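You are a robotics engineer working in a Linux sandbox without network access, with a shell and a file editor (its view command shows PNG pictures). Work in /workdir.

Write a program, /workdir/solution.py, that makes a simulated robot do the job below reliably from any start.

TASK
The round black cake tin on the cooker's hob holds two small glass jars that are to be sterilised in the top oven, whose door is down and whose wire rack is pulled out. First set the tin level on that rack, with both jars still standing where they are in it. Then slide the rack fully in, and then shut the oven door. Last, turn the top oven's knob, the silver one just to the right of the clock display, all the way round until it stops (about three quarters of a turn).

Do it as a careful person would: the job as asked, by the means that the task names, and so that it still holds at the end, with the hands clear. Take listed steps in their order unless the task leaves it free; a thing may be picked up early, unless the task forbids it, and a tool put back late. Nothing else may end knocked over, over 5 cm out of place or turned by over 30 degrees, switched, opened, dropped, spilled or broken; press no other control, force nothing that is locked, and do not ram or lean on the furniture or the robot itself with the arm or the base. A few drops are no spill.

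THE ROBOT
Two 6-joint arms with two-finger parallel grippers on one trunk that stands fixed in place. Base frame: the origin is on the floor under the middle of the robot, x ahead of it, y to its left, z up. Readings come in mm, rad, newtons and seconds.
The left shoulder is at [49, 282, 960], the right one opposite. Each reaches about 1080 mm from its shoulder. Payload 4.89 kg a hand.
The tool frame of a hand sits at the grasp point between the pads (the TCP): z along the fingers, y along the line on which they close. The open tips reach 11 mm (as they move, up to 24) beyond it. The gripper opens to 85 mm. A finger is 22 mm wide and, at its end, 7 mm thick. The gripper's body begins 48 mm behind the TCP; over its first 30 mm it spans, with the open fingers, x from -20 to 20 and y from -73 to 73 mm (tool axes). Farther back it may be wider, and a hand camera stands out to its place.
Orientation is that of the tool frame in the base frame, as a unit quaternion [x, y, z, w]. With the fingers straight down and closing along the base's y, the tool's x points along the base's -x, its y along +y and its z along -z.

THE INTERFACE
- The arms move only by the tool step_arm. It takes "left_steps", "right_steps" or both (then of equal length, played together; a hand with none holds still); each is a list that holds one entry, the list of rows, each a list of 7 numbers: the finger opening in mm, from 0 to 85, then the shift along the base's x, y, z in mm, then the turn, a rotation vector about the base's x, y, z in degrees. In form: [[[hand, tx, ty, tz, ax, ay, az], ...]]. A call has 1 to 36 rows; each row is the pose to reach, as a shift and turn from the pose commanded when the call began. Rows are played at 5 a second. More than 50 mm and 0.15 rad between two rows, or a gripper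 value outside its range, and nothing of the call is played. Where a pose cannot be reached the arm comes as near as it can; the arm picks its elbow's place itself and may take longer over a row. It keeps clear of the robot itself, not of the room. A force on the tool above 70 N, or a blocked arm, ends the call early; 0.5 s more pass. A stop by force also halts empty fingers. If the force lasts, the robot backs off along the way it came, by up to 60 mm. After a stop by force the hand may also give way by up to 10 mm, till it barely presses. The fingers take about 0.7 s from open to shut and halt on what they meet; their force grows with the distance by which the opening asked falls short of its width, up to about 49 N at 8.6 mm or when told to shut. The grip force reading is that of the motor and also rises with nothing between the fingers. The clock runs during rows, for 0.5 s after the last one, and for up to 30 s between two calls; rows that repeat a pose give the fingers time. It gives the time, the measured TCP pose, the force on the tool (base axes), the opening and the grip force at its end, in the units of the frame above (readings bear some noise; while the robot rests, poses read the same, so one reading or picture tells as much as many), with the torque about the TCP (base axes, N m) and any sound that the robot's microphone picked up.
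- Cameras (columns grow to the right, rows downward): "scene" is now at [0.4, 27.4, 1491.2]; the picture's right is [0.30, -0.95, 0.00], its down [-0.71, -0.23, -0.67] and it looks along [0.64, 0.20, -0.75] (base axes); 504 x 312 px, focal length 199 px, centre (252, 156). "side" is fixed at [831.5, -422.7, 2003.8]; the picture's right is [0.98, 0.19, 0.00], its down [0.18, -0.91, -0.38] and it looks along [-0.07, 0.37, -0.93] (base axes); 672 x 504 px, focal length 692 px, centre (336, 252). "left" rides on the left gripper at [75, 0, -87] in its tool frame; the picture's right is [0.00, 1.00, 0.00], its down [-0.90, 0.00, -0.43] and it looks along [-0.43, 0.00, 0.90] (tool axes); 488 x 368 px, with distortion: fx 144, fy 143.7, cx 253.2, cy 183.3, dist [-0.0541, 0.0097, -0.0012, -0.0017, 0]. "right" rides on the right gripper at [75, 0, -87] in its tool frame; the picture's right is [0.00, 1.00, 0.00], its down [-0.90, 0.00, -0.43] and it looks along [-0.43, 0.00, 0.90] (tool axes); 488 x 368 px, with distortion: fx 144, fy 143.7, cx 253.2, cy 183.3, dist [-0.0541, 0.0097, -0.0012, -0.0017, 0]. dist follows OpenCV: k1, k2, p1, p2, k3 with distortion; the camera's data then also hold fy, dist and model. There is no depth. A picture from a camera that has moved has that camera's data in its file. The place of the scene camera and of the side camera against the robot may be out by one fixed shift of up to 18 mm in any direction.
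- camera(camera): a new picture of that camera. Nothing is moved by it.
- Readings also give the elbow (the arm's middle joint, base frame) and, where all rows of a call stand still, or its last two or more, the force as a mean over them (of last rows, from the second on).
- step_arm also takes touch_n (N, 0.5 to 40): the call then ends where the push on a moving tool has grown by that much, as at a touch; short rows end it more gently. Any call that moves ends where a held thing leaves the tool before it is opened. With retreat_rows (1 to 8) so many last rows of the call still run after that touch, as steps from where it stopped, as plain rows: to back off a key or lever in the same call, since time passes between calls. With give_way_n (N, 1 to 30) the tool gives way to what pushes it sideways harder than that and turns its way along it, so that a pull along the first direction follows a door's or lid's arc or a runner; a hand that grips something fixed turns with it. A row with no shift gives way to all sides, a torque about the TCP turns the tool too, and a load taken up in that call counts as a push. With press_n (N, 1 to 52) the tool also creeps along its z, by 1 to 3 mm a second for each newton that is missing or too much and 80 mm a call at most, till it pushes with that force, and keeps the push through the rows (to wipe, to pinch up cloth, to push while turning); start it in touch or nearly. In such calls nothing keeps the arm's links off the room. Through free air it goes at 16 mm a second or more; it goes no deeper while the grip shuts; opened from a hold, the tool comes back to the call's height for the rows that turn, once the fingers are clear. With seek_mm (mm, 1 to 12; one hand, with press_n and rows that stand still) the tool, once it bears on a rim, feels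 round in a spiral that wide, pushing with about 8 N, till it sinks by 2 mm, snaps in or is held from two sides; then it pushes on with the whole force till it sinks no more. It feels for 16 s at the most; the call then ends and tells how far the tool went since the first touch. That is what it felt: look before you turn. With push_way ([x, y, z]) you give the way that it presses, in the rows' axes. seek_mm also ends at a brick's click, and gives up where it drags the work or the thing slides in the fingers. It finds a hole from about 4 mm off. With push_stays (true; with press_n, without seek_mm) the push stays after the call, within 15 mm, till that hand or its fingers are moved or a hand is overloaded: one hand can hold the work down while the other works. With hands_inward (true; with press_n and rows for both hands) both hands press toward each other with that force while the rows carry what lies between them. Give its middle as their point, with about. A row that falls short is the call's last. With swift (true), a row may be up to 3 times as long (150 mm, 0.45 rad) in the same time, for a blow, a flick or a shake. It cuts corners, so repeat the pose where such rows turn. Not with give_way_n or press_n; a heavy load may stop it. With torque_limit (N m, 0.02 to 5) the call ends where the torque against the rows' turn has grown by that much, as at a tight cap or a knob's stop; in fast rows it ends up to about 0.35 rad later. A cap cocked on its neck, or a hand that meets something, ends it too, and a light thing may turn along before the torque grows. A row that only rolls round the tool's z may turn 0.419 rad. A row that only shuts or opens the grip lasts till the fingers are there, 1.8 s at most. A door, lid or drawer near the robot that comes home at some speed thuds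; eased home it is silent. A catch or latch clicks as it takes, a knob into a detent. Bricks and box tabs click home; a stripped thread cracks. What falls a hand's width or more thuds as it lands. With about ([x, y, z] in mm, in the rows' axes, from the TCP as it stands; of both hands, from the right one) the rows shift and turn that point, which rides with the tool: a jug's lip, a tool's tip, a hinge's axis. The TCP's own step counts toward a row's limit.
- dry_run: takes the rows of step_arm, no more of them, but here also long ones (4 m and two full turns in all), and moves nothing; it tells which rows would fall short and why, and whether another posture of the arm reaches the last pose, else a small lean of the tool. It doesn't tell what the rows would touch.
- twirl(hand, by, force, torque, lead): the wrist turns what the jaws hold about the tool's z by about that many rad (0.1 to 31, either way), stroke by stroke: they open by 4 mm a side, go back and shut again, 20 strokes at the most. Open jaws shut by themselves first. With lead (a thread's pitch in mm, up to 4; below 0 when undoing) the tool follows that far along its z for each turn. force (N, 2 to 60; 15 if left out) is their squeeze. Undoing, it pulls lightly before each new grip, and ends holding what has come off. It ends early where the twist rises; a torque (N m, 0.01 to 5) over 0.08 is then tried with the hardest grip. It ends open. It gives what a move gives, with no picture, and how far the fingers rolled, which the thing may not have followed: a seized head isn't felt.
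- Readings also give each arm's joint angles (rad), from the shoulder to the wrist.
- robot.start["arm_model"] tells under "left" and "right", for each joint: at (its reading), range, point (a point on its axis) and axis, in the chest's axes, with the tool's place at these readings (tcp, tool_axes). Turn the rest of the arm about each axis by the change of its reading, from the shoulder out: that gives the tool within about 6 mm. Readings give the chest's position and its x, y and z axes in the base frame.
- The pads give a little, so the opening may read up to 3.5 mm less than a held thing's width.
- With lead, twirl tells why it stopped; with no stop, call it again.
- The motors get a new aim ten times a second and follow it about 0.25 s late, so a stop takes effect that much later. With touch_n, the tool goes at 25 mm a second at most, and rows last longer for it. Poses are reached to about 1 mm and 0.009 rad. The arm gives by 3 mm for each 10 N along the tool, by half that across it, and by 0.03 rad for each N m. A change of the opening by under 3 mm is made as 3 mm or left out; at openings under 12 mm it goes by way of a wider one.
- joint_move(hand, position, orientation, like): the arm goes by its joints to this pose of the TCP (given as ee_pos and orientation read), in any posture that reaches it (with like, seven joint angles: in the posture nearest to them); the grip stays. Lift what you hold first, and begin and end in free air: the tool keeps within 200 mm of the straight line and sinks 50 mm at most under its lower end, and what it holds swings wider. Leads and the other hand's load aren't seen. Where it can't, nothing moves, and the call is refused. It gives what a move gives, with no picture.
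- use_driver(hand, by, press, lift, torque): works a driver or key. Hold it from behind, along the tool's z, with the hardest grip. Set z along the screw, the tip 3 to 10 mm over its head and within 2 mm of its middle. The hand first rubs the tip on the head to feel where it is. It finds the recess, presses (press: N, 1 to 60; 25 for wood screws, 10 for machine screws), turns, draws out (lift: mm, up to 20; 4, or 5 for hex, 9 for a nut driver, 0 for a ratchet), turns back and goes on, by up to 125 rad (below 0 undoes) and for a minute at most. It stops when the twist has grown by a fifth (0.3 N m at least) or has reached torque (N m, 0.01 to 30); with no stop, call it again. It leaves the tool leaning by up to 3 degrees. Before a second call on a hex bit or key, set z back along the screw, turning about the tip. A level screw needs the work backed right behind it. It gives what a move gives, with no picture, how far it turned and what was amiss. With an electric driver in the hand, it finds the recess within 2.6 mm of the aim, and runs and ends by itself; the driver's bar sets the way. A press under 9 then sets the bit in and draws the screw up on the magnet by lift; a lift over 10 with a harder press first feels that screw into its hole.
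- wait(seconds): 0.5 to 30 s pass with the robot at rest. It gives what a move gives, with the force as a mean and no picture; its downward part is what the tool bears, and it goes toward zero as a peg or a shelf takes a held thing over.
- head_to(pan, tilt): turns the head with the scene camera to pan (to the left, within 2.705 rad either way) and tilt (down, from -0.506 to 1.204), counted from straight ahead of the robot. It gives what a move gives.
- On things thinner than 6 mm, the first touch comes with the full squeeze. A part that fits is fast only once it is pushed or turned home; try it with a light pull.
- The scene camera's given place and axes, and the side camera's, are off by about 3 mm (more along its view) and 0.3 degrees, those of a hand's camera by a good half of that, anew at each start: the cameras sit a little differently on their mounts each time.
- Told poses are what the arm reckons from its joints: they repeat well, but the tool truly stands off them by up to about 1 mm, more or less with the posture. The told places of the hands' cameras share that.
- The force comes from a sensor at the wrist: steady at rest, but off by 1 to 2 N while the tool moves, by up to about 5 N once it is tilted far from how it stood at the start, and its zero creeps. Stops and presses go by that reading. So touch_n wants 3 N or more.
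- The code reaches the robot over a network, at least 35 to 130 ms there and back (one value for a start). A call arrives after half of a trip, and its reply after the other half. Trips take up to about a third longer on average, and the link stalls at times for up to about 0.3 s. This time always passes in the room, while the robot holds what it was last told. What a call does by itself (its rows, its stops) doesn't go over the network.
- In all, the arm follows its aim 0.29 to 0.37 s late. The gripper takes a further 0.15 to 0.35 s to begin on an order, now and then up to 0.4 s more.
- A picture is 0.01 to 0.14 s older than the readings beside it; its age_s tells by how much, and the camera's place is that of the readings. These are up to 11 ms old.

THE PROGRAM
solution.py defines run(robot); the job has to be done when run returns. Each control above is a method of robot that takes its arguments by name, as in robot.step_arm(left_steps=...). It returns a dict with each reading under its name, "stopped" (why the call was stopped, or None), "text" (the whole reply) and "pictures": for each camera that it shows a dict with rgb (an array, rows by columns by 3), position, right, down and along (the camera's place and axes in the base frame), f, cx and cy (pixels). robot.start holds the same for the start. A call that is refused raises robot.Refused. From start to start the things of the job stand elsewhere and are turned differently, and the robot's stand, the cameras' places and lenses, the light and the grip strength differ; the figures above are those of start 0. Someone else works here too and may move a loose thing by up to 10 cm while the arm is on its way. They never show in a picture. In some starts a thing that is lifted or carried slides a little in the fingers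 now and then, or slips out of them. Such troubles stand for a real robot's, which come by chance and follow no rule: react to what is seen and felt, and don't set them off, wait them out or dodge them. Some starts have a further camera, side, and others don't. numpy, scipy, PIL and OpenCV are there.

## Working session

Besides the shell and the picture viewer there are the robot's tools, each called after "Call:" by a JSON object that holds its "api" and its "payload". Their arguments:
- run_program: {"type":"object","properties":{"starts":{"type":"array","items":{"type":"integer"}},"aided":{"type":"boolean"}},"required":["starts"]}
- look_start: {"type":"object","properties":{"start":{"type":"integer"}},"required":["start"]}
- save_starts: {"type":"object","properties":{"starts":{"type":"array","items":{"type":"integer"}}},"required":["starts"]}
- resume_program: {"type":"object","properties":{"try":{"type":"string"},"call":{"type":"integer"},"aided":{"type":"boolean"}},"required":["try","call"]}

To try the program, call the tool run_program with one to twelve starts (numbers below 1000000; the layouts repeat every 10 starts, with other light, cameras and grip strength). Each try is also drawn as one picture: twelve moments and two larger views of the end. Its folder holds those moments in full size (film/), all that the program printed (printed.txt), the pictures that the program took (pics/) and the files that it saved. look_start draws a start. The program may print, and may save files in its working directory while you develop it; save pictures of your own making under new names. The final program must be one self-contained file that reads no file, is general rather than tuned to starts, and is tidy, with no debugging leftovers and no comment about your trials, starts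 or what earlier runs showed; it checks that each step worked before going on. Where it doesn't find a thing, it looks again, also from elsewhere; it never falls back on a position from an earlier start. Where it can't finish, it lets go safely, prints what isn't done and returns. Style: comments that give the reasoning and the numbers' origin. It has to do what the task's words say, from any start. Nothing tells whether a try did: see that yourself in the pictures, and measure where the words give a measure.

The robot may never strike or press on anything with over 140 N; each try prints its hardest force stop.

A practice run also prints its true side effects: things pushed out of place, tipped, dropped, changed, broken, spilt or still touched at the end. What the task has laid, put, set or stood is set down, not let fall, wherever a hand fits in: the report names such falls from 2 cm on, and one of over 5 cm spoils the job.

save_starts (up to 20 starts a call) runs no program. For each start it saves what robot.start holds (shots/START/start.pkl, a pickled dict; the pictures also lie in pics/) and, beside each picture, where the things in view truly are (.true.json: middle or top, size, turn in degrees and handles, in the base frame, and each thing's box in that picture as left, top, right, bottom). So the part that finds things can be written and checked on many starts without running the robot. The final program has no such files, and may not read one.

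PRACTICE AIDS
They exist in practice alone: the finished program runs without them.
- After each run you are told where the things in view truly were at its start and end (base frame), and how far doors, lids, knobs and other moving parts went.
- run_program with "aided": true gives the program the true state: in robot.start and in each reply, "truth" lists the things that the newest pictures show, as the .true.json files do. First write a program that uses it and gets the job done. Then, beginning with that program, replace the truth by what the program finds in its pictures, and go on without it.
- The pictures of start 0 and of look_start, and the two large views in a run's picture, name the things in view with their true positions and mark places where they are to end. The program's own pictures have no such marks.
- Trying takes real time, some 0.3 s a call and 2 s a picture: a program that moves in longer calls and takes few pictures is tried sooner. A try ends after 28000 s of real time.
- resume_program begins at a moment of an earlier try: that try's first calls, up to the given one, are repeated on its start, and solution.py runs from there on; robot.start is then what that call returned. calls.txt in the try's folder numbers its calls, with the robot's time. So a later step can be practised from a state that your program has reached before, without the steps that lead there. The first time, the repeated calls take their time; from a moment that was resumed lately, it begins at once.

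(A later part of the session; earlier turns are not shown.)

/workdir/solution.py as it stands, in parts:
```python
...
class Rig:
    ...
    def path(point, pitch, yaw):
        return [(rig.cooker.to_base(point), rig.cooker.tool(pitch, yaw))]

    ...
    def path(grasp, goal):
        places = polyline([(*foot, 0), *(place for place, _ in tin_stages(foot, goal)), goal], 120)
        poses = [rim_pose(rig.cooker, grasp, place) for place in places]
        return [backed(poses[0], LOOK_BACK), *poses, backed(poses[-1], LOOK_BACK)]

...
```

```bash
cd /workdir && sed -n 420,1086p solution.py
```

```text
            poses = path(*way)
            for arm, flipped in itertools.product(self.arms.values(), (False, True)):
                room = arm.rate(poses, flipped, **state)
                score = min(room, 30) - cost - 1 * (arm is not self.busy) - 6 * (flipped != arm.flipped)
                if room > 8 and score > best_score:
                    best, best_score = (arm, flipped, way), score
        return best


# ---------------------------------------------------------------------------
# Seeing. Known shapes are laid over a picture and shifted till they fit it.
# Each least score lies between what the thing itself scores and what other
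# things in the kitchen do.
# ---------------------------------------------------------------------------
def lens(picture):
    # cx and cy count from the picture's corner, half a pixel before the middle of the first pixel.
    matrix = np.array([[picture["f"], 0, picture["cx"] - 0.5],
                       [0, picture.get("fy", picture["f"]), picture["cy"] - 0.5], [0, 0, 1]])
    axes = np.array([picture["right"], picture["down"], picture["along"]], float)
    return matrix, np.array(picture.get("dist", np.zeros(5)), float), axes


def project(picture, points):
    """The column and row at which points (base frame) show; far outside the picture if they do not."""
    matrix, (k1, k2, p1, p2, k3), axes = lens(picture)
    local = (np.asarray(points, float) - picture["position"]) @ axes.T
    x, y = np.moveaxis(local[..., :2] / np.maximum(local[..., 2:], 1e-3), -1, 0)
    r2 = x * x + y * y
    gain = 1 + r2 * (k1 + r2 * (k2 + r2 * k3))
    bent = np.stack([x * gain + 2 * p1 * x * y + p2 * (r2 + 2 * x * x),
                     y * gain + p1 * (r2 + 2 * y * y) + 2 * p2 * x * y], -1)
    return np.where(((local[..., 2] > 1) & (r2 < 6))[..., None], bent * np.diag(matrix)[:2] + matrix[:2, 2], -1000)


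def rays(picture, pixels):
    matrix, distortion, axes = lens(picture)
    flat = cv2.undistortPoints(np.reshape(pixels, (-1, 1, 2)).astype(float), matrix, distortion)[:, 0]
    return flat @ axes[:2] + axes[2]


def sample(image, picture, points):
    """The image's values where the points show; NaN outside it."""
    column, row = np.moveaxis(project(picture, points), -1, 0)
    return map_coordinates(image, [row, column], order=1, cval=np.nan)


def blurred(image, pixels):
    return cv2.GaussianBlur(image, (0, 0), pixels)


def whiteness(picture):
    """Bare metal is bright in all three colours, wood and tiles are not. The logarithm evens out the light."""
    return np.log(picture["rgb"].min(2).astype(np.float32) + 25)


def climb(score, start, steps):
    """The nearest maximum of a score, and that score; steps gives the size of the first moves."""
    start = np.asarray(start, float)
    result = minimize(lambda v: -score(v), start, method="Nelder-Mead",
                      options=dict(initial_simplex=np.vstack([start, start + np.diag(steps)]), xatol=0.02, fatol=1e-4))
    return result.x, -result.fun


def knob_marks():
    """For each knob: five points on its face, and four on the black panel round it."""
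    cross = np.array([(0, 1, 0), (0, -1, 0), (0, 0, 1), (0, 0, -1)])
    middles = np.array([(KNOB_D, l, KNOB_Z) for l in KNOB_LS])[:, None]
    return middles + 10 * np.vstack([cross, (0, 0, 0)]), middles + 27 * cross


def rack_marks():
    """Points on the rack's front bar, handle and side bars, each with two points 9 mm beside the wire."""
    wires = [((RACK_FRONT_D, -215), (RACK_FRONT_D, 215)), ((HANDLE_D, -65), (HANDLE_D, 65))]
    wires += [((RACK_FRONT_D + 20, l), (-30, l)) for l in (RACK_HALF_WIDTH, -RACK_HALF_WIDTH)]
    on, beside = [], []
    for a, b in wires:
        points = polyline([(*a, WIRE_Z), (*b, WIRE_Z)], 14)[:, None]
        on.append(points)
        beside.append(points + np.outer((9, -9), np.cross(UP, unit(points[-1, 0] - points[0, 0]))))
    return np.vstack(on), np.vstack(beside)


def contrast(image, picture, poses, marks):
    """For each pose (x, y, yaw) of the cooker: by how much its marks are brighter than what is round them."""
    poses = np.atleast_2d(poses)
    turns = Rotation.from_rotvec(np.outer(poses[:, 2], UP)).as_matrix()
    origins = (poses * (1, 1, 0))[:, None, None]
    on, beside = (sample(image, picture, np.einsum("pij,mnj->pmni", turns, m) + origins) for m in marks)
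    return np.nan_to_num(on.mean(2) - (beside.mean(2) + beside.max(2)) / 2).mean(1)


def see_cooker(picture):
    """The cooker in a picture of its front, or None.

    Any bright spot at the knobs' height may be a knob. The row of four and two knobs, with the
    clock in the gap, fits in one place only; the rack's wires then sharpen the fit.
    """
    white = whiteness(picture)
    spots = blurred(white, 2) - blurred(white, 5)
    rows, columns = np.nonzero(spots == cv2.dilate(spots, np.ones((5, 5))))
    ways = rays(picture, np.c_[columns, rows][np.argsort(-spots[rows, columns])])
    places = picture["position"] + ways * (KNOB_Z - picture["position"][2]) / np.minimum(ways[:, 2:], -1e-6)
    poses = []
    for place in places[np.linalg.norm(places - picture["position"], axis=1) < 1700][:120]:
        sight = place - picture["position"]
        for yaw in np.degrees(np.arctan2(sight[1], sight[0])) + np.arange(-76, 77, 2):
            origins = place - np.array([(KNOB_D, l, 0) for l in KNOB_LS[1:4]]) @ turn(UP, -yaw)
            poses += [(x, y, np.radians(yaw)) for x, y, _ in origins]
    if not poses:
        return None
    soft, sharp, knobs, rack = blurred(white, 1.2), blurred(white, 0.6), knob_marks(), rack_marks()

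    def fit(p):
        return contrast(soft, picture, p, knobs) + 2 * contrast(sharp, picture, p, rack)

    pose = poses[np.argmax(contrast(soft, picture, poses, knobs))]
    pose, _ = climb(lambda p: contrast(soft, picture, p, knobs)[0], pose, (5, 5, 0.02))
    # The wires are too thin to be climbed to from afar, so a grid of nearby poses comes first.
    near = pose + grid(np.arange(-12, 13, 3), np.arange(-12, 13, 3), np.arange(-3, 4) * 0.008)
    pose, _ = climb(lambda p: fit(p)[0], near[np.argmax(fit(near))], (2, 2, 0.005))
    found = contrast(soft, picture, pose, knobs)[0] > 0.52 and contrast(sharp, picture, pose, rack)[0] > 0.3
    return Cooker(*pose) if found else None


def see_handle(picture, cooker):
    """The d of the rack's handle, from a hand just in front of it; or None."""
    on, beside = rack_marks()
    # The fingers hide the rows below 190, and the side bars tell nothing about d.
    shown = (np.abs(on[:, 0, 1]) < 200) & (project(picture, cooker.to_base(on[:, 0]))[:, 1] < 190)
    if not shown.any():
        return None
    shifts = np.arange(-14, 14.1, 0.5)      # half the way to the front bar, which looks the same
    scores = contrast(blurred(whiteness(picture), 1.5), picture, cooker.pose + np.outer(shifts, cooker.inward),
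                      (on[shown], beside[shown]))
    return HANDLE_D + shifts[np.argmax(scores)] if scores.max() > 0.5 else None


def edge_field(picture, pixels, faint=0.05, spread=0.1):
    """How the edges run at each pixel, as a complex number of twice their angle and of size up to 1.

    Twice the angle, because the tin is lighter than the hob but darker than the window's glare on it.
    Steps under faint count little; 0.05 is above the grain. spread merges the two flanks of a thin line.
    """
    shades = blurred(np.log(picture["rgb"].astype(np.float32) + 20), pixels)
    down, right = np.gradient(shades * pixels, axis=(0, 1))
    rr, dd, rd = (blurred(product.mean(2), spread) for product in (right * right, down * down, right * down))
    field = (dd - rr - 2j * rd) / (rr + dd + faint ** 2)
    if "dist" in picture:
        # A hand's own fingers fill the bottom of its picture, in a wedge up to their tips.
        rows, columns = np.indices(field.shape)
        field[rows > np.maximum(188, 165 + 0.62 * np.abs(columns - picture["cx"]))] = np.nan
    return field


def along_edges(field, picture, rings):
    """For each closed ring of points (base frame): how well it follows edges, 0 for not at all, 1 at best."""
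    pixels = project(picture, rings) @ (1, 1j)
    ways = np.roll(pixels, -1, -1) - np.roll(pixels, 1, -1)
    found = map_coordinates(field, [pixels.imag, pixels.real], order=1, cval=np.nan)
    agreement = (found * np.exp(-2j * np.angle(ways))).real
    # A ring that mostly does not show must not win on a short arc.
    return np.nansum(agreement, -1) / np.maximum(np.isfinite(agreement).sum(-1), 0.45 * rings.shape[-2])


def level_ring(radius, height, count):
    return np.array([radius * heading(360 * k / count) + height * UP for k in range(count)])


def see_tin(picture, cooker, near, reach):
    """The middle of the tin's foot (cooker's frame), within reach of near and at its height; or None."""
    # Two edges show: the outside of the rolled rim, and where the roll meets the wall inside.
    outer, inner = level_ring(TIN_RADIUS, TIN_HEIGHT, 90), level_ring(97.5, TIN_HEIGHT - 5.5, 90)
    coarse, fine = edge_field(picture, 1.8), edge_field(picture, 1.0)

    def follows(field, feet, ring):
        return along_edges(field, picture, cooker.to_base(feet[..., None, :] + ring))

    def fit(feet):
        # The height is left a little free, for the camera sits some mm off its told place.
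        return (2 * follows(fine, feet, outer) + follows(fine, feet, inner)) / 3 - (feet[..., 2] - near[2]) ** 2 / 2000

    places = near + grid(*[np.arange(-reach, reach + 1, 5)] * 2, [0])
    scores, found = follows(coarse, places, outer), []
    for _ in range(3):
        place = places[np.argmax(scores)]
        scores[np.linalg.norm(places - place, axis=1) < 25] = -1
        close = place + grid(*[np.arange(-12, 13, 2)] * 2, np.arange(-6, 7, 2))
        found.append(climb(fit, close[np.argmax(fit(close))], (1, 1, 1)))
    foot, score = max(found, key=lambda f: f[1])
    return np.append(foot[:2], near[2]) if score > 0.55 else None


def see_jars(picture, cooker, foot):
    """Where the two jars stand, counted from the tin's foot; None unless both show upright."""
    places = grid(*[np.arange(-70, 71, 2)] * 2, [0])
    places = places[np.linalg.norm(places, axis=1) < 97.5 - JAR_RADIUS]
    # Clear glass shows only as thin, faint lines, but the tin's inside is plain.
    field = edge_field(picture, 0.6, faint=0.009, spread=0.6)
    mouth, base = (along_edges(field, picture, cooker.to_base(foot + places[:, None] + ring))
                   for ring in (level_ring(22.5, JAR_TOP, 45), level_ring(25, 7, 45)))
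    # The weaker ring counts most: an upright jar has both, one above the other.
    scores = (mouth + base + 2 * np.minimum(mouth, base)) / 4
    first = np.argmax(scores)
    second = np.argmax(np.where(np.linalg.norm(places - places[first], axis=1) > 2 * JAR_RADIUS - 4, scores, -1))
    return places[[first, second]].astype(float) if scores[second] > 0.25 else None


def see_knob(picture, cooker):
    """The middle of the oven knob's face (cooker's frame), from a hand in front of it; or None."""
    ring = np.roll(level_ring(KNOB_RADIUS, 0, 36), 1, axis=1)       # stood up to face along d
    middles = (KNOB_D, OVEN_KNOB_L, KNOB_Z) + grid([0], *[np.arange(-15, 15.1, 0.25)] * 2)
    scores = along_edges(edge_field(picture, 0.9), picture, cooker.to_base(middles[:, None] + ring))
    return middles[np.argmax(scores)] if scores.max() > 0.65 else None


# ---------------------------------------------------------------------------
# Looking for things
# ---------------------------------------------------------------------------
# Places (d, l, z) and pitches from which a hand's camera takes in the knobs with the rack, or the hob.
FRONT_VIEWS = (((-230, 0, 1020), 55), ((-280, 70, 1060), 52), ((-200, -80, 1050), 60))
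HOB_VIEWS = (((-130, -60, 1220), 48), ((-130, 120, 1220), 48), ((-90, -170, 1200), 55))
NARROW = 26     # an opening that keeps the fingers out of the view, and goes over the rim with 9 mm a side


def head_pictures(rig):
    """Pictures of the room from the head, one direction after another, with the arms out of the way."""
    for pan in (0.3, -0.4, 0.9, -1.0):
        for arm in rig.arms.values():
            arm.travel(arm.parked())
        rig.call("head_to", pan=pan, tilt=0.8)
        yield rig.picture("scene")


def hand_pictures(rig, views):
    """Pictures from a hand, one viewpoint after another, for as long as more are asked for."""
    def path(point, pitch, yaw):
        return [(rig.cooker.to_base(point), rig.cooker.tool(pitch, yaw))]

    for point, pitch in views:
        ways = [(abs(d) / 10 + abs(l) / 20 + abs(yaw) / 5, (np.add(point, (d, l, 0)), pitch, yaw))
                for d, l, yaw in itertools.product((0, -40, 30), (0, 70, -70), (0, -25, 25))]
        chosen = rig.choose(ways, path)
        if chosen:
            arm, flipped, way = chosen
            arm.go_to_work(path(*way)[0], flipped, NARROW)
            yield rig.picture(arm.side)


def find_cooker(rig):
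    """The head gives the cooker's place to about 2 cm; a hand's closer picture has to bear that out."""
    for picture in itertools.chain([rig.robot.start["pictures"]["scene"]], head_pictures(rig)):
        rough = see_cooker(picture)
        if rough is None:
            continue
        rig.cooker = rough
        for close in hand_pictures(rig, FRONT_VIEWS):
            cooker = see_cooker(close)
            if cooker and np.linalg.norm(cooker.origin - rough.origin) < 50 and cooker.inward @ rough.inward > 0.998:
                rig.cooker = cooker
                return
    raise Failed("no picture shows the cooker with its rack pulled out")


def find_tin(rig, level):
    """The foot of the tin, which stands on the hob or on the rack, as level says."""
    name, views, d, reach = ("hob", HOB_VIEWS, 250, 330) if level == HOB_Z else ("rack", FRONT_VIEWS, -50, 200)
    for picture in itertools.chain(hand_pictures(rig, views), head_pictures(rig)):
        foot = see_tin(picture, rig.cooker, np.array([d, 0, level]), reach)
        if foot is not None:
            return foot
    raise Failed(f"no picture shows the tin on the {name}")


def backed(pose, distance):
    """A pose drawn back along the fingers."""
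    point, axes = pose
    return point - distance * axes[:, 2], axes


def feel_way_to(arm, pose, standoff):
    """Lines up before a pose and goes in gently. If the fingers meet anything, it backs off and says False."""
    if arm.move(*backed(pose, standoff)) or arm.move(*pose, step=5, touch_n=5):
        arm.back_off(standoff)
        return False
    return True


# ---------------------------------------------------------------------------
# The tin. It is wider than the gripper opens, so it is pinched by its wall,
# one finger inside and one outside, with the rolled rim caught above the pads.
# A place of the tin is (d, l, z, spin): its foot, and how far it has been turned.
# ---------------------------------------------------------------------------
WALL_RADIUS = 99.5
# (tilt along the wall, depth of the TCP under the rim, lean across the wall). A tilted hand reaches farther,
< truncated lines 295-373 >
...(foot) - arm.position)

    def load():
        return unloaded - arm.read("wrist_force")[2]

    def held():
        return arm.read("opening") > 3

    def where():
        return cooker.from_base(arm.position + arm.axes @ offset)

    opening = None
    for place, felt in stages:
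        pose = rim_pose(cooker, grasp, place)
        if felt:
            # A slip takes the weight off the hand, and the rim then wedges the fingers apart.
            if arm.move(*pose, touch_n=3.5) or load() < HANGING or abs(arm.read("opening") - opening) > 0.6:
                break
        elif arm.move(*pose, step=25, ease=True):
            break
        opening = arm.read("opening") if opening is None else opening
    level = HOB_Z if where()[2] > HOB_Z - HOVER else RACK_Z
    if not held():
        if where()[2] > level + 2 * HOVER or (level == HOB_Z and where()[0] < 0):
            raise Failed("the tin fell out of the fingers")
        return np.append(where()[:2], level)
    if level == HOB_Z and where()[0] < BRINK_D - 40:
        # So near the edge it cannot be let go, so it first goes back the way it came.
        arm.move(*rim_pose(cooker, grasp, stages[1][0]), touch_n=20)
    arm.move(arm.position - (where()[2] - level + 10) * UP, step=2.5, touch_n=4)
    # The sagging side lands first. Small steps follow till the hand presses on the tin, which so stands flat.
    for _ in range(12):
        if load() < -3:
            break
        arm.move(arm.position - 2.5 * UP)
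    if where()[2] > level + 1.5 * HOVER or (level == HOB_Z and where()[0] < 20):
        raise Failed("the tin is stuck where it cannot be set down, so the hand keeps hold of it")
    return np.append(where()[:2], level)


def draw_jar(rig, start, end):
    """Dips the shut fingers into a jar's mouth and draws it along the tin's floor. False if no hand gets at it."""
    cooker = rig.cooker

    def path(pitch, yaw, roll):
        # The tips go 14 mm into the mouth. They have 8 mm of play there, so they go that far past the end.
        dips = [backed((cooker.to_base(place + JAR_TOP * UP), cooker.tool(pitch, yaw, roll)), 24 - 14)
                for place in (start, end + 8 * unit(end - start), end)]
        return [backed(dips[0], 60), *dips, backed(dips[-1], 60)]

    # Any flatter than 60 degrees, and the gripper's body would meet the tin's rim.
    ways = [((90 - way[0]) / 5, way) for way in itertools.product((90, 75, 60), range(0, 360, 45), range(0, 360, 90))]
    chosen = rig.choose(ways, path, working=True)
    if chosen is None:
        return False
    arm, flipped, way = chosen
    above, dip, past, there, _ = path(*way)
    arm.go_to_work(above, flipped, 0)
    if feel_way_to(arm, dip, 60):
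        if not arm.move(*past, step=4, touch_n=4):
            arm.move(*there, step=4)
        arm.back_off(60)
    return True


def tend_jars(arm, near, homes):
    """Looks into the tin from where the hand is; jars that a slip has sent sliding go back to their homes.

    Returns the tin's foot, or None if it does not show, and whether both jars stand where they should.
    """
    rig, view, flipped = arm.rig, (arm.position, arm.axes), arm.flipped
    for draws_left in range(4, -1, -1):
        picture = rig.picture(arm.side)
        foot = see_tin(picture, rig.cooker, near, 130)
        jars = None if foot is None else see_jars(picture, rig.cooker, foot)
        if jars is None:
            break
        jars = min(jars, jars[::-1], key=lambda pair: np.linalg.norm(pair - homes))
        astray = np.linalg.norm(jars - homes, axis=1) > 15      # each of two pictures may be 7 mm out
        if not astray.any():
            return foot, True
        # The jar whose home is least taken up by the other goes first.
        first = np.argmax(astray * np.linalg.norm(homes - jars[::-1], axis=1))
        if not (draws_left and draw_jar(rig, foot + jars[first], foot + homes[first])):
            break
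        arm.go_to_work(view, flipped, NARROW)
    return foot, False


def move_tin(rig):
    """Each round looks, grips, moves the tin as far as that goes well, lets go and looks again."""
    cooker, foot = rig.cooker, find_tin(rig, HOB_Z)
    shunned, homes, jars_well = [], None, True      # homes: where the jars stood in the tin at first
    for _ in range(10):
        arm, flipped, (grasp, goal) = plan_tin(rig, foot, shunned, jars_well)
        arm.go_to_work(backed(rim_pose(cooker, grasp, (*foot, 0)), LOOK_BACK), flipped, NARROW)
        picture = rig.picture(arm.side)
        seen = see_tin(picture, cooker, foot, 130)
        if seen is not None and homes is None:
            homes = see_jars(picture, cooker, seen)
        if seen is None or homes is None:
            shunned.append(grasp[0])
        elif np.linalg.norm(seen - foot) < 20:      # any farther off, and the grasp is planned anew
            foot = seen
            if feel_way_to(arm, rim_pose(cooker, grasp, (*foot, 0)), LOOK_BACK):
                unloaded, axes = arm.read("wrist_force")[2], arm.axes
                if 3 < arm.set_grip(0) < 14:        # the rim is 7 mm thick; a tilted pad spans its curve
                    foot = carry_tin(arm, grasp, foot, goal, unloaded)
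                    homes = homes @ axes @ arm.axes.T       # the tin has turned with the hand
                arm.set_grip(NARROW)
                arm.back_off(LOOK_BACK)
            else:
                shunned.append(grasp[0])
            seen, jars_well = tend_jars(arm, foot, homes)
            if not jars_well:
                shunned.append(grasp[0])            # so that the next look is from another side
        foot = find_tin(rig, foot[2]) if seen is None else seen
        # It has to stand 20 mm inside the rack's front and side bars.
        margin = min(foot[0] - RACK_FRONT_D, RACK_HALF_WIDTH - abs(foot[1])) - TIN_RADIUS
        if foot[2] == RACK_Z and margin > 20 and jars_well:
            return
    raise Failed("ten rounds did not get the tin onto the rack with both jars standing in their places")


# ---------------------------------------------------------------------------
# The rack. The fingertips pinch its wire handle from above and push it in.
# ---------------------------------------------------------------------------
def handle_pose(cooker, d, l, first_pitch, last_pitch, roll):
    """The hand's pose with the handle at d. It flattens on the way, to get under the control panel."""
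    tool = cooker.tool(np.interp(d - HANDLE_D, (0, RACK_TRAVEL), (first_pitch, last_pitch)), 0, roll)
    # The tips, 24 mm beyond the TCP, go only 9 mm past the wire, or the far one would meet the front bar.
    return backed((cooker.to_base((d, l, WIRE_Z)), tool), 24 - 9)


def push_rack(rig):
    cooker = rig.cooker

    def path(*way):
        poses = [handle_pose(cooker, HANDLE_D + depth, *way) for depth in np.linspace(0, RACK_TRAVEL, 7)]
        point, axes = backed(poses[-1], 30)
        return [backed(poses[0], 50), *poses, (point, axes), (point - 120 * cooker.inward, axes)]

    def handle_d():
        """Where the fingers' middle line meets the wire's height: the grip centres the wire on that line."""
        along = arm.axes[:, 2]
        return cooker.from_base(arm.position + along * (WIRE_Z - arm.position[2]) / along[2])[0]

    ways = [((first - last) / 10 + abs(l) / 50, (l, first, last, roll))
            for l, first, last, roll in itertools.product((0, -45, 45), (50, 65, 80), (40, 50), (90, -90))]
    chosen = rig.choose(ways, path, working=True, rack_in=2 * RACK_TRAVEL)      # the rack is no obstacle here
    if chosen is None:
        raise Failed("no hand can follow the rack's handle all the way")
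    arm, flipped, way = chosen
    # A second picture has the same camera error as the first, so further tries aim a little to either side.
    for standoff, shift in ((50, 0), (70, -4), (90, 4)):
        arm.go_to_work(backed(handle_pose(cooker, HANDLE_D, *way), standoff), flipped, 20)
        d = see_handle(rig.picture(arm.side), cooker)
        if d is not None and feel_way_to(arm, handle_pose(cooker, d + shift, *way), 50):
            if 3 < arm.set_grip(0) < 10:        # the wire is 6 mm thick
                break
            arm.set_grip(20)
            arm.back_off(50)
    else:
        raise Failed("the hand did not get hold of the rack's handle")

    # It starts and ends gradually, so that the jars stay put, and feels its way over the last 15 mm.
    start = handle_d()
    shares = (1 - np.cos(np.linspace(0, np.pi, 36)[1:])) / 2
    jammed = arm.follow([handle_pose(cooker, start + share * (RACK_TRAVEL - 15), *way) for share in shares])
    home = False
    # A stop short of the full travel is tried harder. It counts if it holds, as the grip may have nudged the rack.
    for push, shortfall in ((15, 4), (30, 4), (40, 10)):
        if not (jammed or home):
            stopped = arm.move(arm.position + 30 * cooker.inward, step=1, touch_n=push)
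            home = stopped and handle_d() - start > RACK_TRAVEL - shortfall
    end = handle_d()
    cooker.rack_in = end - start
    arm.set_grip(20)
    arm.back_off(30)
    arm.move(arm.position - 120 * cooker.inward, step=25)
    if not home:
        raise Failed(f"the rack went in by {end - start:.0f} of {RACK_TRAVEL} mm")
    # The rack's end stop tells the cooker's place along d better than any picture.
    cooker.origin += (end - HANDLE_D - RACK_TRAVEL) * cooker.inward


# ---------------------------------------------------------------------------
# The door. Its handle hangs underneath, out of reach, so the shut fingers go
# under the strip between handle and edge, raise it and press it home.
# ---------------------------------------------------------------------------
def door_pose(cooker, angle, l, first_pitch, roll):
    """The hand's pose with the fingertips' upper corner on the door's face, 15 to 11 mm from its edge."""
    pitch = np.interp(angle, (0, 90), (first_pitch, 36))
    tool = cooker.tool(pitch, 0, roll)
    radius = DOOR_LENGTH - np.interp(angle, (0, 90), (15, 11))
    # While the door lies flatter than the fingers, its edge rests on them and the tips stand off its face.
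    out = DOOR_FACE + max(0, 15 * np.tan(np.radians(pitch - angle)))
    corner = cooker.to_base(turn([0, 1, 0], angle) @ (-radius, l, -out) + HINGE_Z * UP)
    return backed((corner - 11 * np.sign(tool[2, 0]) * tool[:, 0], tool), 24)       # half a finger's width


def shut_door(rig):
    cooker = rig.cooker
    angles = np.linspace(-2, 90, 10)

    def path(*way):
        poses = [door_pose(cooker, angle, *way) for angle in angles]
        return [backed(poses[0], 60), *poses, backed(poses[-1], 70)]

    ways = [(abs(way[0]) / 100, way) for way in itertools.product((0, -110, 110, -220, 220), (25, 35), (0, 180))]
    chosen = rig.choose(ways, path, working=True, door=np.r_[2, 2, angles[1:], 90])
    if chosen is None:
        raise Failed("no hand can follow the door all the way")
    arm, flipped, way = chosen
    arc = [door_pose(cooker, angle, *way) for angle in np.linspace(-2, 85, 35)]
    arm.go_to_work(backed(arc[0], 60), flipped, 0)
    if not feel_way_to(arm, arc[0], 60):
        raise Failed("the fingers met something on their way under the door")
    jammed = arm.follow(arc)
    clicked = shut = False
    for push in (25, 40):
        if not (jammed or shut):
            arm.move(arm.position + 35 * cooker.inward, step=1.5, touch_n=push)
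            clicked = clicked or "click" in rig.reply["text"]
            # The catch has to be heard, and the door has to be upright to within a degree, 4 mm.
            shut = clicked and (door_pose(cooker, 90, *way)[0] - arm.position) @ cooker.inward < 4
    if not shut:
        # Let go here, the door could fall open, so it is led down again.
        reached = np.argmin([np.linalg.norm(point - arm.position) for point, _ in arc])
        arm.follow(arc[reached::-1])
        arm.back_off(60)
        raise Failed("the door did not latch")
    cooker.door = 90
    arm.back_off(70)


# ---------------------------------------------------------------------------
# The knob. The wrist's roll spans 350 degrees, so one grip does the whole turn.
# ---------------------------------------------------------------------------
def turn_knob(rig):
    cooker = rig.cooker

    def pose(roll, standoff, middle=(KNOB_D, OVEN_KNOB_L, KNOB_Z)):
        return backed((cooker.to_base(middle), cooker.tool(0, 0, roll)), standoff)

    def path(roll):
        # With the TCP 8 mm before the face, the tips stay clear of the panel.
        return ([pose(roll + angle, 60) for angle in range(180, -1, -45)]
                + [pose(roll + angle, 8) for angle in range(0, 301, 50)] + [pose(roll + 300, 90)])

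    chosen = rig.choose([(0, (roll,)) for roll in range(0, 360, 10)], path, working=True)
    if chosen is None:
        raise Failed("no hand can turn the knob all the way")
    arm, flipped, (roll,) = chosen
    turned = 0
    for standoff, limit in ((60, 0.3), (75, 0.5), (50, 0.8)):
        # The camera's errors turn with the hand, so they cancel over two pictures half a turn apart.
        arm.go_to_work(pose(roll + 180, standoff), flipped, 50)
        first = see_knob(rig.picture(arm.side), cooker)
        arm.roll(-180, 20)
        second = see_knob(rig.picture(arm.side), cooker)
        if first is None or second is None or not feel_way_to(arm, pose(roll, 8, (first + second) / 2), 40):
            continue
        at_stop = False
        if abs(arm.set_grip(0) - 2 * KNOB_RADIUS) < 5:
            start = arm.joints[5]
            # Quick rows would overrun the stop, so the last 25 degrees go slowly.
            quick = KNOB_TURN - 25 - turned
            stopped = (quick > 0 and arm.roll(quick, 10, torque_limit=limit)) or arm.roll(45, 2.5, torque_limit=limit)
            turned += abs(np.degrees(arm.joints[5] - start))
            at_stop = stopped and turned > KNOB_TURN - 10       # any sooner, and it was only stiff
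            if at_stop:
                arm.roll(4, 2)                                  # takes up the give of the arm and the pads
        arm.set_grip(50)
        arm.back_off(80)
        if at_stop:
            return
    raise Failed(f"the knob's stop was not felt after {turned:.0f} degrees")


def draw_back(rig):
    rig.busy.travel(rig.busy.parked())


def run(robot):
    rig = Rig(robot)
    steps = ((find_cooker, "find the cooker"), (move_tin, "set the tin on the rack"), (push_rack, "slide the rack in"),
             (shut_door, "shut the door"), (turn_knob, "turn the knob"), (draw_back, "draw the arm back"))
    for number, (step, _) in enumerate(steps):
        try:
            step(rig)
        except Failed as trouble:
            print(f"Stopped, because {trouble}. Not done: {', '.join(name for _, name in steps[number:])}.")
            return
    print("The tin is in the oven, the door is shut and the knob is at its stop.")
```

```bash
cd /workdir && cat > ba.py <<'EOF'
import sys,cv2,numpy as np
pairs={100:('013_left','100_left'),101:('011_right','034_right'),102:('014_left','053_right'),103:('022_right','045_right'),104:('011_right','032_right'),
105:('013_left','081_right'),106:('013_left','036_left'),107:('013_left','036_left'),108:('014_left','056_right'),109:('014_left','034_left')}
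def tile(s,n):
    im=cv2.imread(f'runs/022_start{s}/pics/{n}.png')
    c=im[20:230,120:390]
    c=cv2.resize(c,None,fx=1.45,fy=1.45,interpolation=cv2.INTER_CUBIC)
    c=(255*(c/255.)**0.65).astype(np.uint8)
    cv2.putText(c,f'{s} {n}',(5,18),0,0.55,(0,255,255),2)
    return c
ks=list(pairs)
for j,part in enumerate((ks[:5],ks[5:])):
    top=np.hstack([tile(s,pairs[s][0]) for s in part]); bot=np.hstack([tile(s,pairs[s][1]) for s in part])
    cv2.imwrite(f'ba{j}.png',np.vstack([top,bot]))
EOF
python3 ba.py; ls runs/022_start100/pics/*.json | head -3; for s in 100 102 105 106; do echo == $s; awk '{printf "%s:%s ", $1, $4}' runs/022_start$s/calls.txt | sed 's/step_arm/s/g'; echo; done
```

```text
runs/022_start100/pics/000_left.json
runs/022_start100/pics/000_right.json
runs/022_start100/pics/000_scene.json
== 100
1:s 2:s 3:s 4:camera 5:s 6:camera 7:s 8:s 9:s 10:camera 11:s 12:s 13:s 14:s 15:s 16:s 17:s 18:s 19:s 20:s 21:s 22:s 23:s 24:s 25:s 26:s 27:camera 28:s 29:s 30:s 31:s 32:s 33:s 34:s 35:s 36:s 37:camera 38:s 39:s 40:camera 41:s 42:s 43:s 44:s 45:s 46:s 47:s 48:s 49:s 50:camera 51:s 52:camera 53:s 54:s 55:s 56:s 57:s 58:s 59:s 60:s 61:s 62:s 63:s 64:s 65:s 66:s 67:camera 68:s 69:s 70:s 71:s 72:s 73:s 74:s 75:s 76:s 77:s 78:camera 79:s 80:s 81:s 82:camera 83:s 84:s 85:s 86:s 87:s 88:s 89:s 90:s 91:s 92:s 93:s 94:camera 95:s 96:camera 97:s 98:s 99:s 100:s 101:s 102:s 103:s 104:s 105:s 106:s 107:s 108:camera 109:s 110:s 111:camera 112:s 113:s 114:s 115:s 116:s 117:s 118:s 119:s 120:s 121:s 122:s 123:s 124:s 125:s 126:s 127:s 128:s 129:camera 130:s 131:camera 132:s 133:s 134:s 135:s 136:s 137:s 138:s 139:s 140:s 
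== 102
1:s 2:s 3:s 4:camera 5:s 6:camera 7:s 8:s 9:s 10:camera 11:s 12:s 13:s 14:s 15:s 16:s 17:s 18:s 19:camera 20:s 21:s 22:s 23:camera 24:s 25:s 26:s 27:s 28:s 29:s 30:s 31:s 32:s 33:s 34:s 35:s 36:s 37:s 38:s 39:camera 40:s 41:s 42:s 43:camera 44:s 45:s 46:s 47:s 48:s 49:s 50:s 51:s 52:s 53:s 54:s 55:camera 56:s 57:s 58:camera 59:s 60:s 61:s 62:s 63:s 64:s 65:s 66:s 67:s 68:s 69:s 70:s 71:s 72:s 73:s 74:s 75:s 76:camera 77:s 78:camera 79:s 80:s 81:s 82:s 83:s 84:s 85:s 86:s 87:s 
== 105
1:s 2:s 3:s 4:camera 5:s 6:camera 7:s 8:s 9:s 10:camera 11:s 12:s 13:s 14:s 15:s 16:s 17:s 18:s 19:camera 20:s 21:s 22:s 23:camera 24:s 25:s 26:s 27:s 28:s 29:s 30:s 31:s 32:s 33:s 34:s 35:s 36:camera 37:s 38:s 39:s 40:s 41:s 42:s 43:s 44:s 45:s 46:s 47:s 48:s 49:camera 50:s 51:s 52:s 53:s 54:s 55:s 56:s 57:s 58:s 59:s 60:s 61:camera 62:s 63:camera 64:s 65:s 66:s 67:s 68:s 69:s 70:s 71:s 72:s 73:s 74:s 75:s 76:s 77:s 78:s 79:camera 80:s 81:s 82:s 83:camera 84:s 85:s 86:s 87:s 88:s 89:s 90:s 91:s 92:s 93:s 94:s 95:s 96:s 97:s 98:s 99:s 100:s 101:camera 102:s 103:camera 104:s 105:s 106:s 107:s 108:s 109:s 110:s 111:s 112:s 
== 106
1:s 2:s 3:s 4:camera 5:s 6:camera 7:s 8:s 9:s 10:camera 11:s 12:s 13:s 14:s 15:s 16:s 17:s 18:s 19:s 20:s 21:s 22:s 23:s 24:s 25:s 26:camera 27:s 28:s 29:s 30:camera 31:s 32:s 33:s 34:s 35:s 36:s 37:s 38:s 39:s 40:s 41:s 42:s 43:s 44:s 45:s 46:s 47:s 48:camera 49:s 50:camera 51:s 52:s 53:s 54:s 55:s 56:s 57:s 58:s 59:s 
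```

View /workdir/ba0.png

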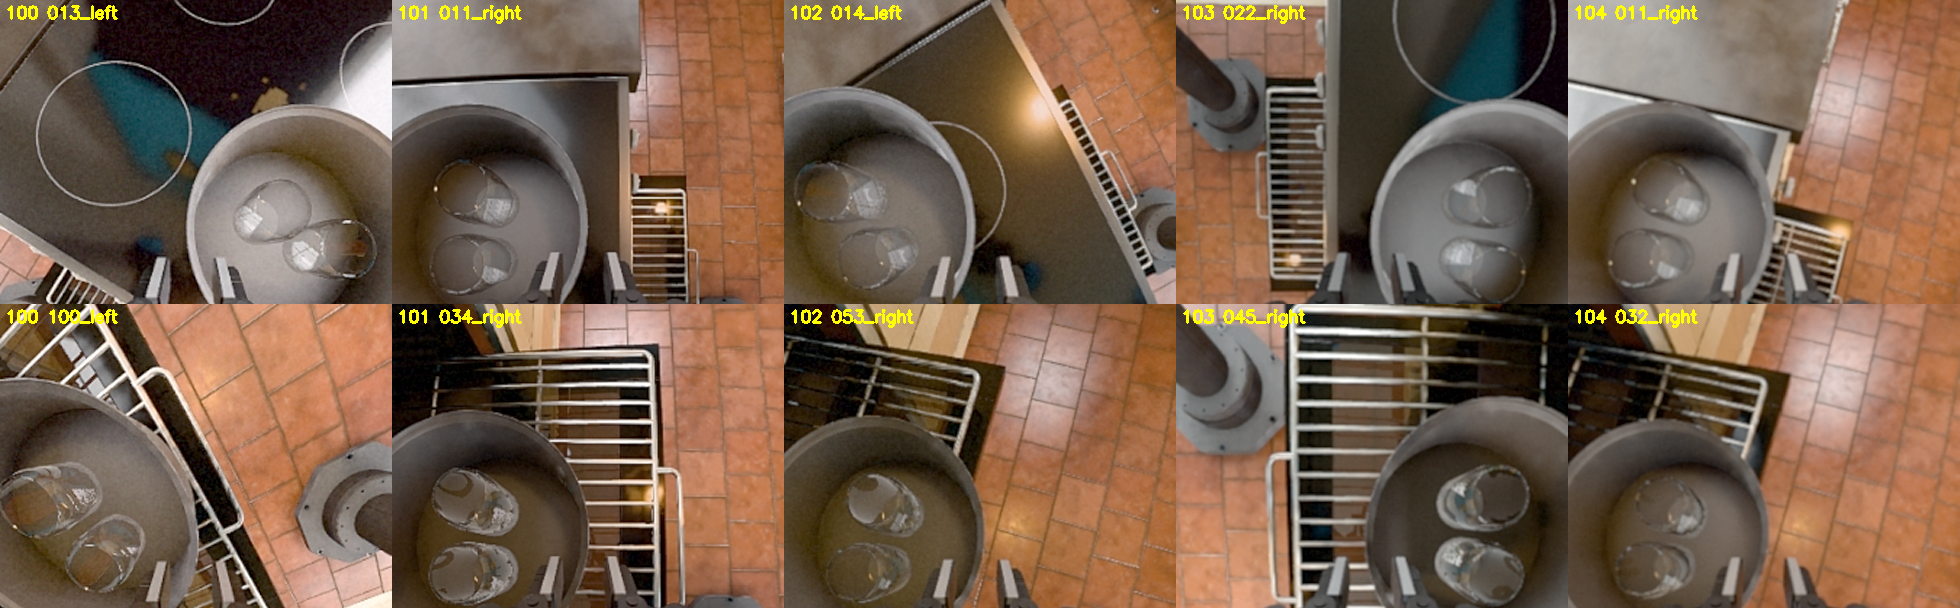

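View /workdir/ba1.png

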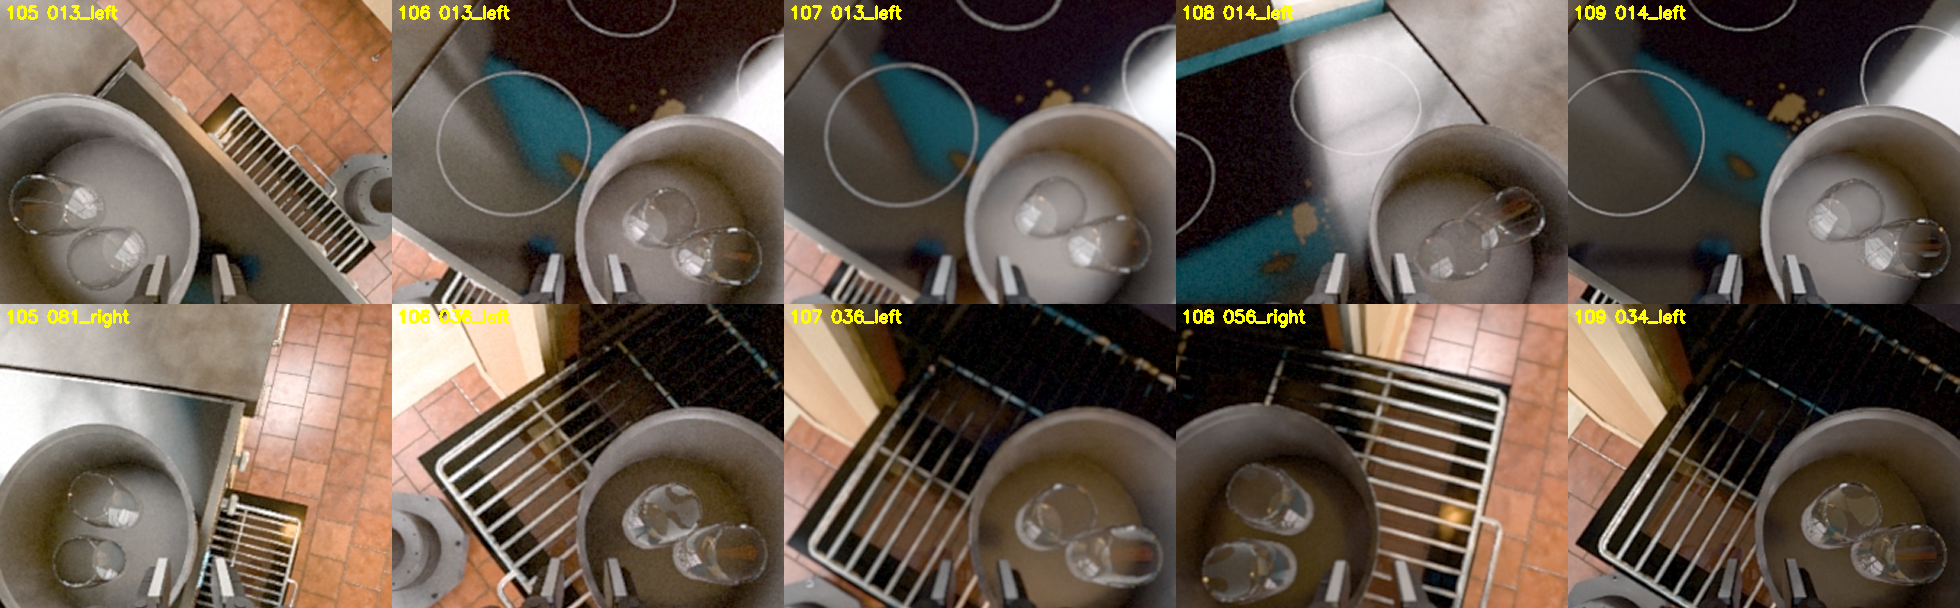

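```bash
cd /workdir && cat > seq.py <<'EOF'
import sys,cv2,numpy as np,glob,os
run=sys.argv[1]
fs=[f for f in sorted(glob.glob(run+'/pics/*.png')) if not os.path.basename(f).startswith('000')]
fs=fs[2:-2]
T=[]
for f in fs:
    im=cv2.imread(f)[10:250,90:420]
    c=cv2.resize(im,None,fx=1.15,fy=1.15,interpolation=cv2.INTER_CUBIC)
    c=(255*(c/255.)**0.65).astype(np.uint8)
    cv2.putText(c,os.path.basename(f)[:-4],(5,18),0,0.55,(0,255,255),2)
    T.append(c)
n=5
while len(T)%n: T.append(0*T[0])
cv2.imwrite(sys.argv[2],np.vstack([np.hstack(T[i:i+n]) for i in range(0,len(T),n)]))
EOF
python3 seq.py runs/022_start100 s100.png; python3 seq.py runs/022_start105 s105.png;  python3 seq.py runs/022_start102 s102.png; sed -n 712,795p solution.py; cat runs/022_start100/pics/100_left.json | head -40
```

```text
WALL_RADIUS = 99.5
# (tilt along the wall, depth of the TCP under the rim, lean across the wall). A tilted hand reaches farther,
# but its body would meet the rim, so it grips less deep. The lean allows for the wall's flare and curve.
DEEP_GRIPS = ((0, 30, 2), (20, 29, 2), (30, 27, 2))
FAR_GRIPS = ((40, 22, 4), (48, 17, 6), (55, 12, 9))
# The jars stand side by side along l, so the inner finger has least room within 30 degrees of that line.
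AZIMUTHS = [angle for angle in range(0, 360, 15) if abs(heading(angle)[1]) < 0.88]
LOOK_BACK = 85      # from here the fingers are clear of the rim and the camera sees most of it
HOVER = 30          # the carrying height: sagged and slid by 6 degrees, the far side hangs 21 mm lower
BRINK_D = 100       # the foremost place at which the hob bears the whole tin
EDGE_D = -75        # up to here the hob would still catch the far side of a slipping tin
OUT_D = -165        # here the tin passes the knobs with 28 mm to spare
HANGING = 4.4       # N; tin and jars weigh 5.7 N, and about half of that while one side rests on something


def rim_pose(cooker, grasp, place):
    """The hand's pose for holding the tin at a place. side says which way round the hand is."""
    azimuth, side, (tilt, depth, lean) = grasp
    radial = heading(azimuth + place[3])
    y, z = side * radial, turn(radial, side * tilt) @ -UP       # tilted so that the camera rises
    axes = turn(np.cross(UP, radial), lean) @ np.column_stack([np.cross(y, z), y, z])
    return cooker.to_base(WALL_RADIUS * radial + (TIN_HEIGHT - depth) * UP + place[:3]), cooker.axes @ axes


def tin_stages(foot, goal):
    """The places through which the tin goes to just above the goal, each with whether it is felt on the way.

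    That is so wherever it hangs close above the hob or the rack: if it slips there, it can still be saved.
    """
    d, l, z, spin = goal
    if z == HOB_Z:
        return [(goal, False)]      # drawn along the hob, not lifted
    stages = [((*foot + HOVER / 2 * UP, 0), False), ((*foot + HOVER * UP, 0), True)]
    if foot[2] == HOB_Z:
        stages += [((EDGE_D, l, HOB_Z + HOVER, spin), True), ((OUT_D, l, HOB_Z + HOVER, spin), False),
                   ((OUT_D, l, z + 3 * HOVER, spin), False), ((OUT_D, l, z + HOVER, spin), True)]
    return stages + [((d, l, z + HOVER, spin), True)]


def plan_tin(rig, foot, shunned, jars_well):
    """(arm, flipped, (grasp, goal)) for the tin's next move.

    The goal is the rack's middle, or as near to it as the hand gets under the control panel; while the
    jars need seeing to, it is the rack's front, where the panel does not cover them. Only a deep grip
    holds the tin level, so a tin too far off for one is first drawn to the hob's front.
    """
    def path(grasp, goal):
        places = polyline([(*foot, 0), *(place for place, _ in tin_stages(foot, goal)), goal], 120)
        poses = [rim_pose(rig.cooker, grasp, place) for place in places]
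        return [backed(poses[0], LOOK_BACK), *poses, backed(poses[-1], LOOK_BACK)]

    def reachable(grasp):
        poses = [rim_pose(rig.cooker, grasp, (*foot, 0))]
        return any(arm.rate(poses, flipped, working=True) > 0 for arm in rig.arms.values() for flipped in (False, True))

    def best(grips, goals):
        grasps = filter(reachable, itertools.product(AZIMUTHS, (1, -1), grips))
        return rig.choose([(cost + grasp[2][0] / 20 + 10 * shunned.count(grasp[0]), (grasp, goal))
                           for grasp in grasps for cost, goal in goals], path, working=True)

    depths = (0, -25, -50) if jars_well else (RACK_FRONT_D + TIN_RADIUS,)
    on_rack = [((abs(d) + abs(l)) / 12 + abs(spin) / 5, (d, l, RACK_Z, spin))
               for d, l, spin in itertools.product(depths, (0, -70, 70), (0, -20, 20))]
    plan = best(DEEP_GRIPS, on_rack)
    if plan is None and foot[2] == HOB_Z:
        towards_robot = np.sign(rig.cooker.from_base(np.zeros(3))[1] - foot[1])
        nearer = [(cost, (BRINK_D, np.clip(foot[1] + towards_robot * shift, -170, 170), HOB_Z, 0))
                  for cost, shift in ((0, 100), (5, 50))]
        plan = best(DEEP_GRIPS + FAR_GRIPS, nearer)
    if plan is None:
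        raise Failed("no hand reaches both the tin and the rack")
    return plan


def carry_tin(arm, grasp, foot, goal, unloaded):
    """Moves the gripped tin as far as it stays well in hand, and sets it down. Returns about where it stands.

    unloaded is the upward force that the wrist read before it gripped.
    """
    cooker, stages = arm.rig.cooker, tin_stages(foot, goal)
    offset = arm.axes.T @ (cooker.to_base(foot) - arm.position)

    def load():
        return unloaded - arm.read("wrist_force")[2]
{"position": [647.6, -62.5, 824.9], "right": [-0.9667, -0.2522, -0.044], "down": [-0.2461, 0.8684, 0.4305], "along": [-0.0703, 0.427, -0.9015], "f": 144.0, "cx": 253.2, "cy": 183.3, "fy": 143.7, "dist": [-0.0541, 0.0097, -0.0012, -0.0017, 0], "model": "radial", "age_s": 0.034}
```

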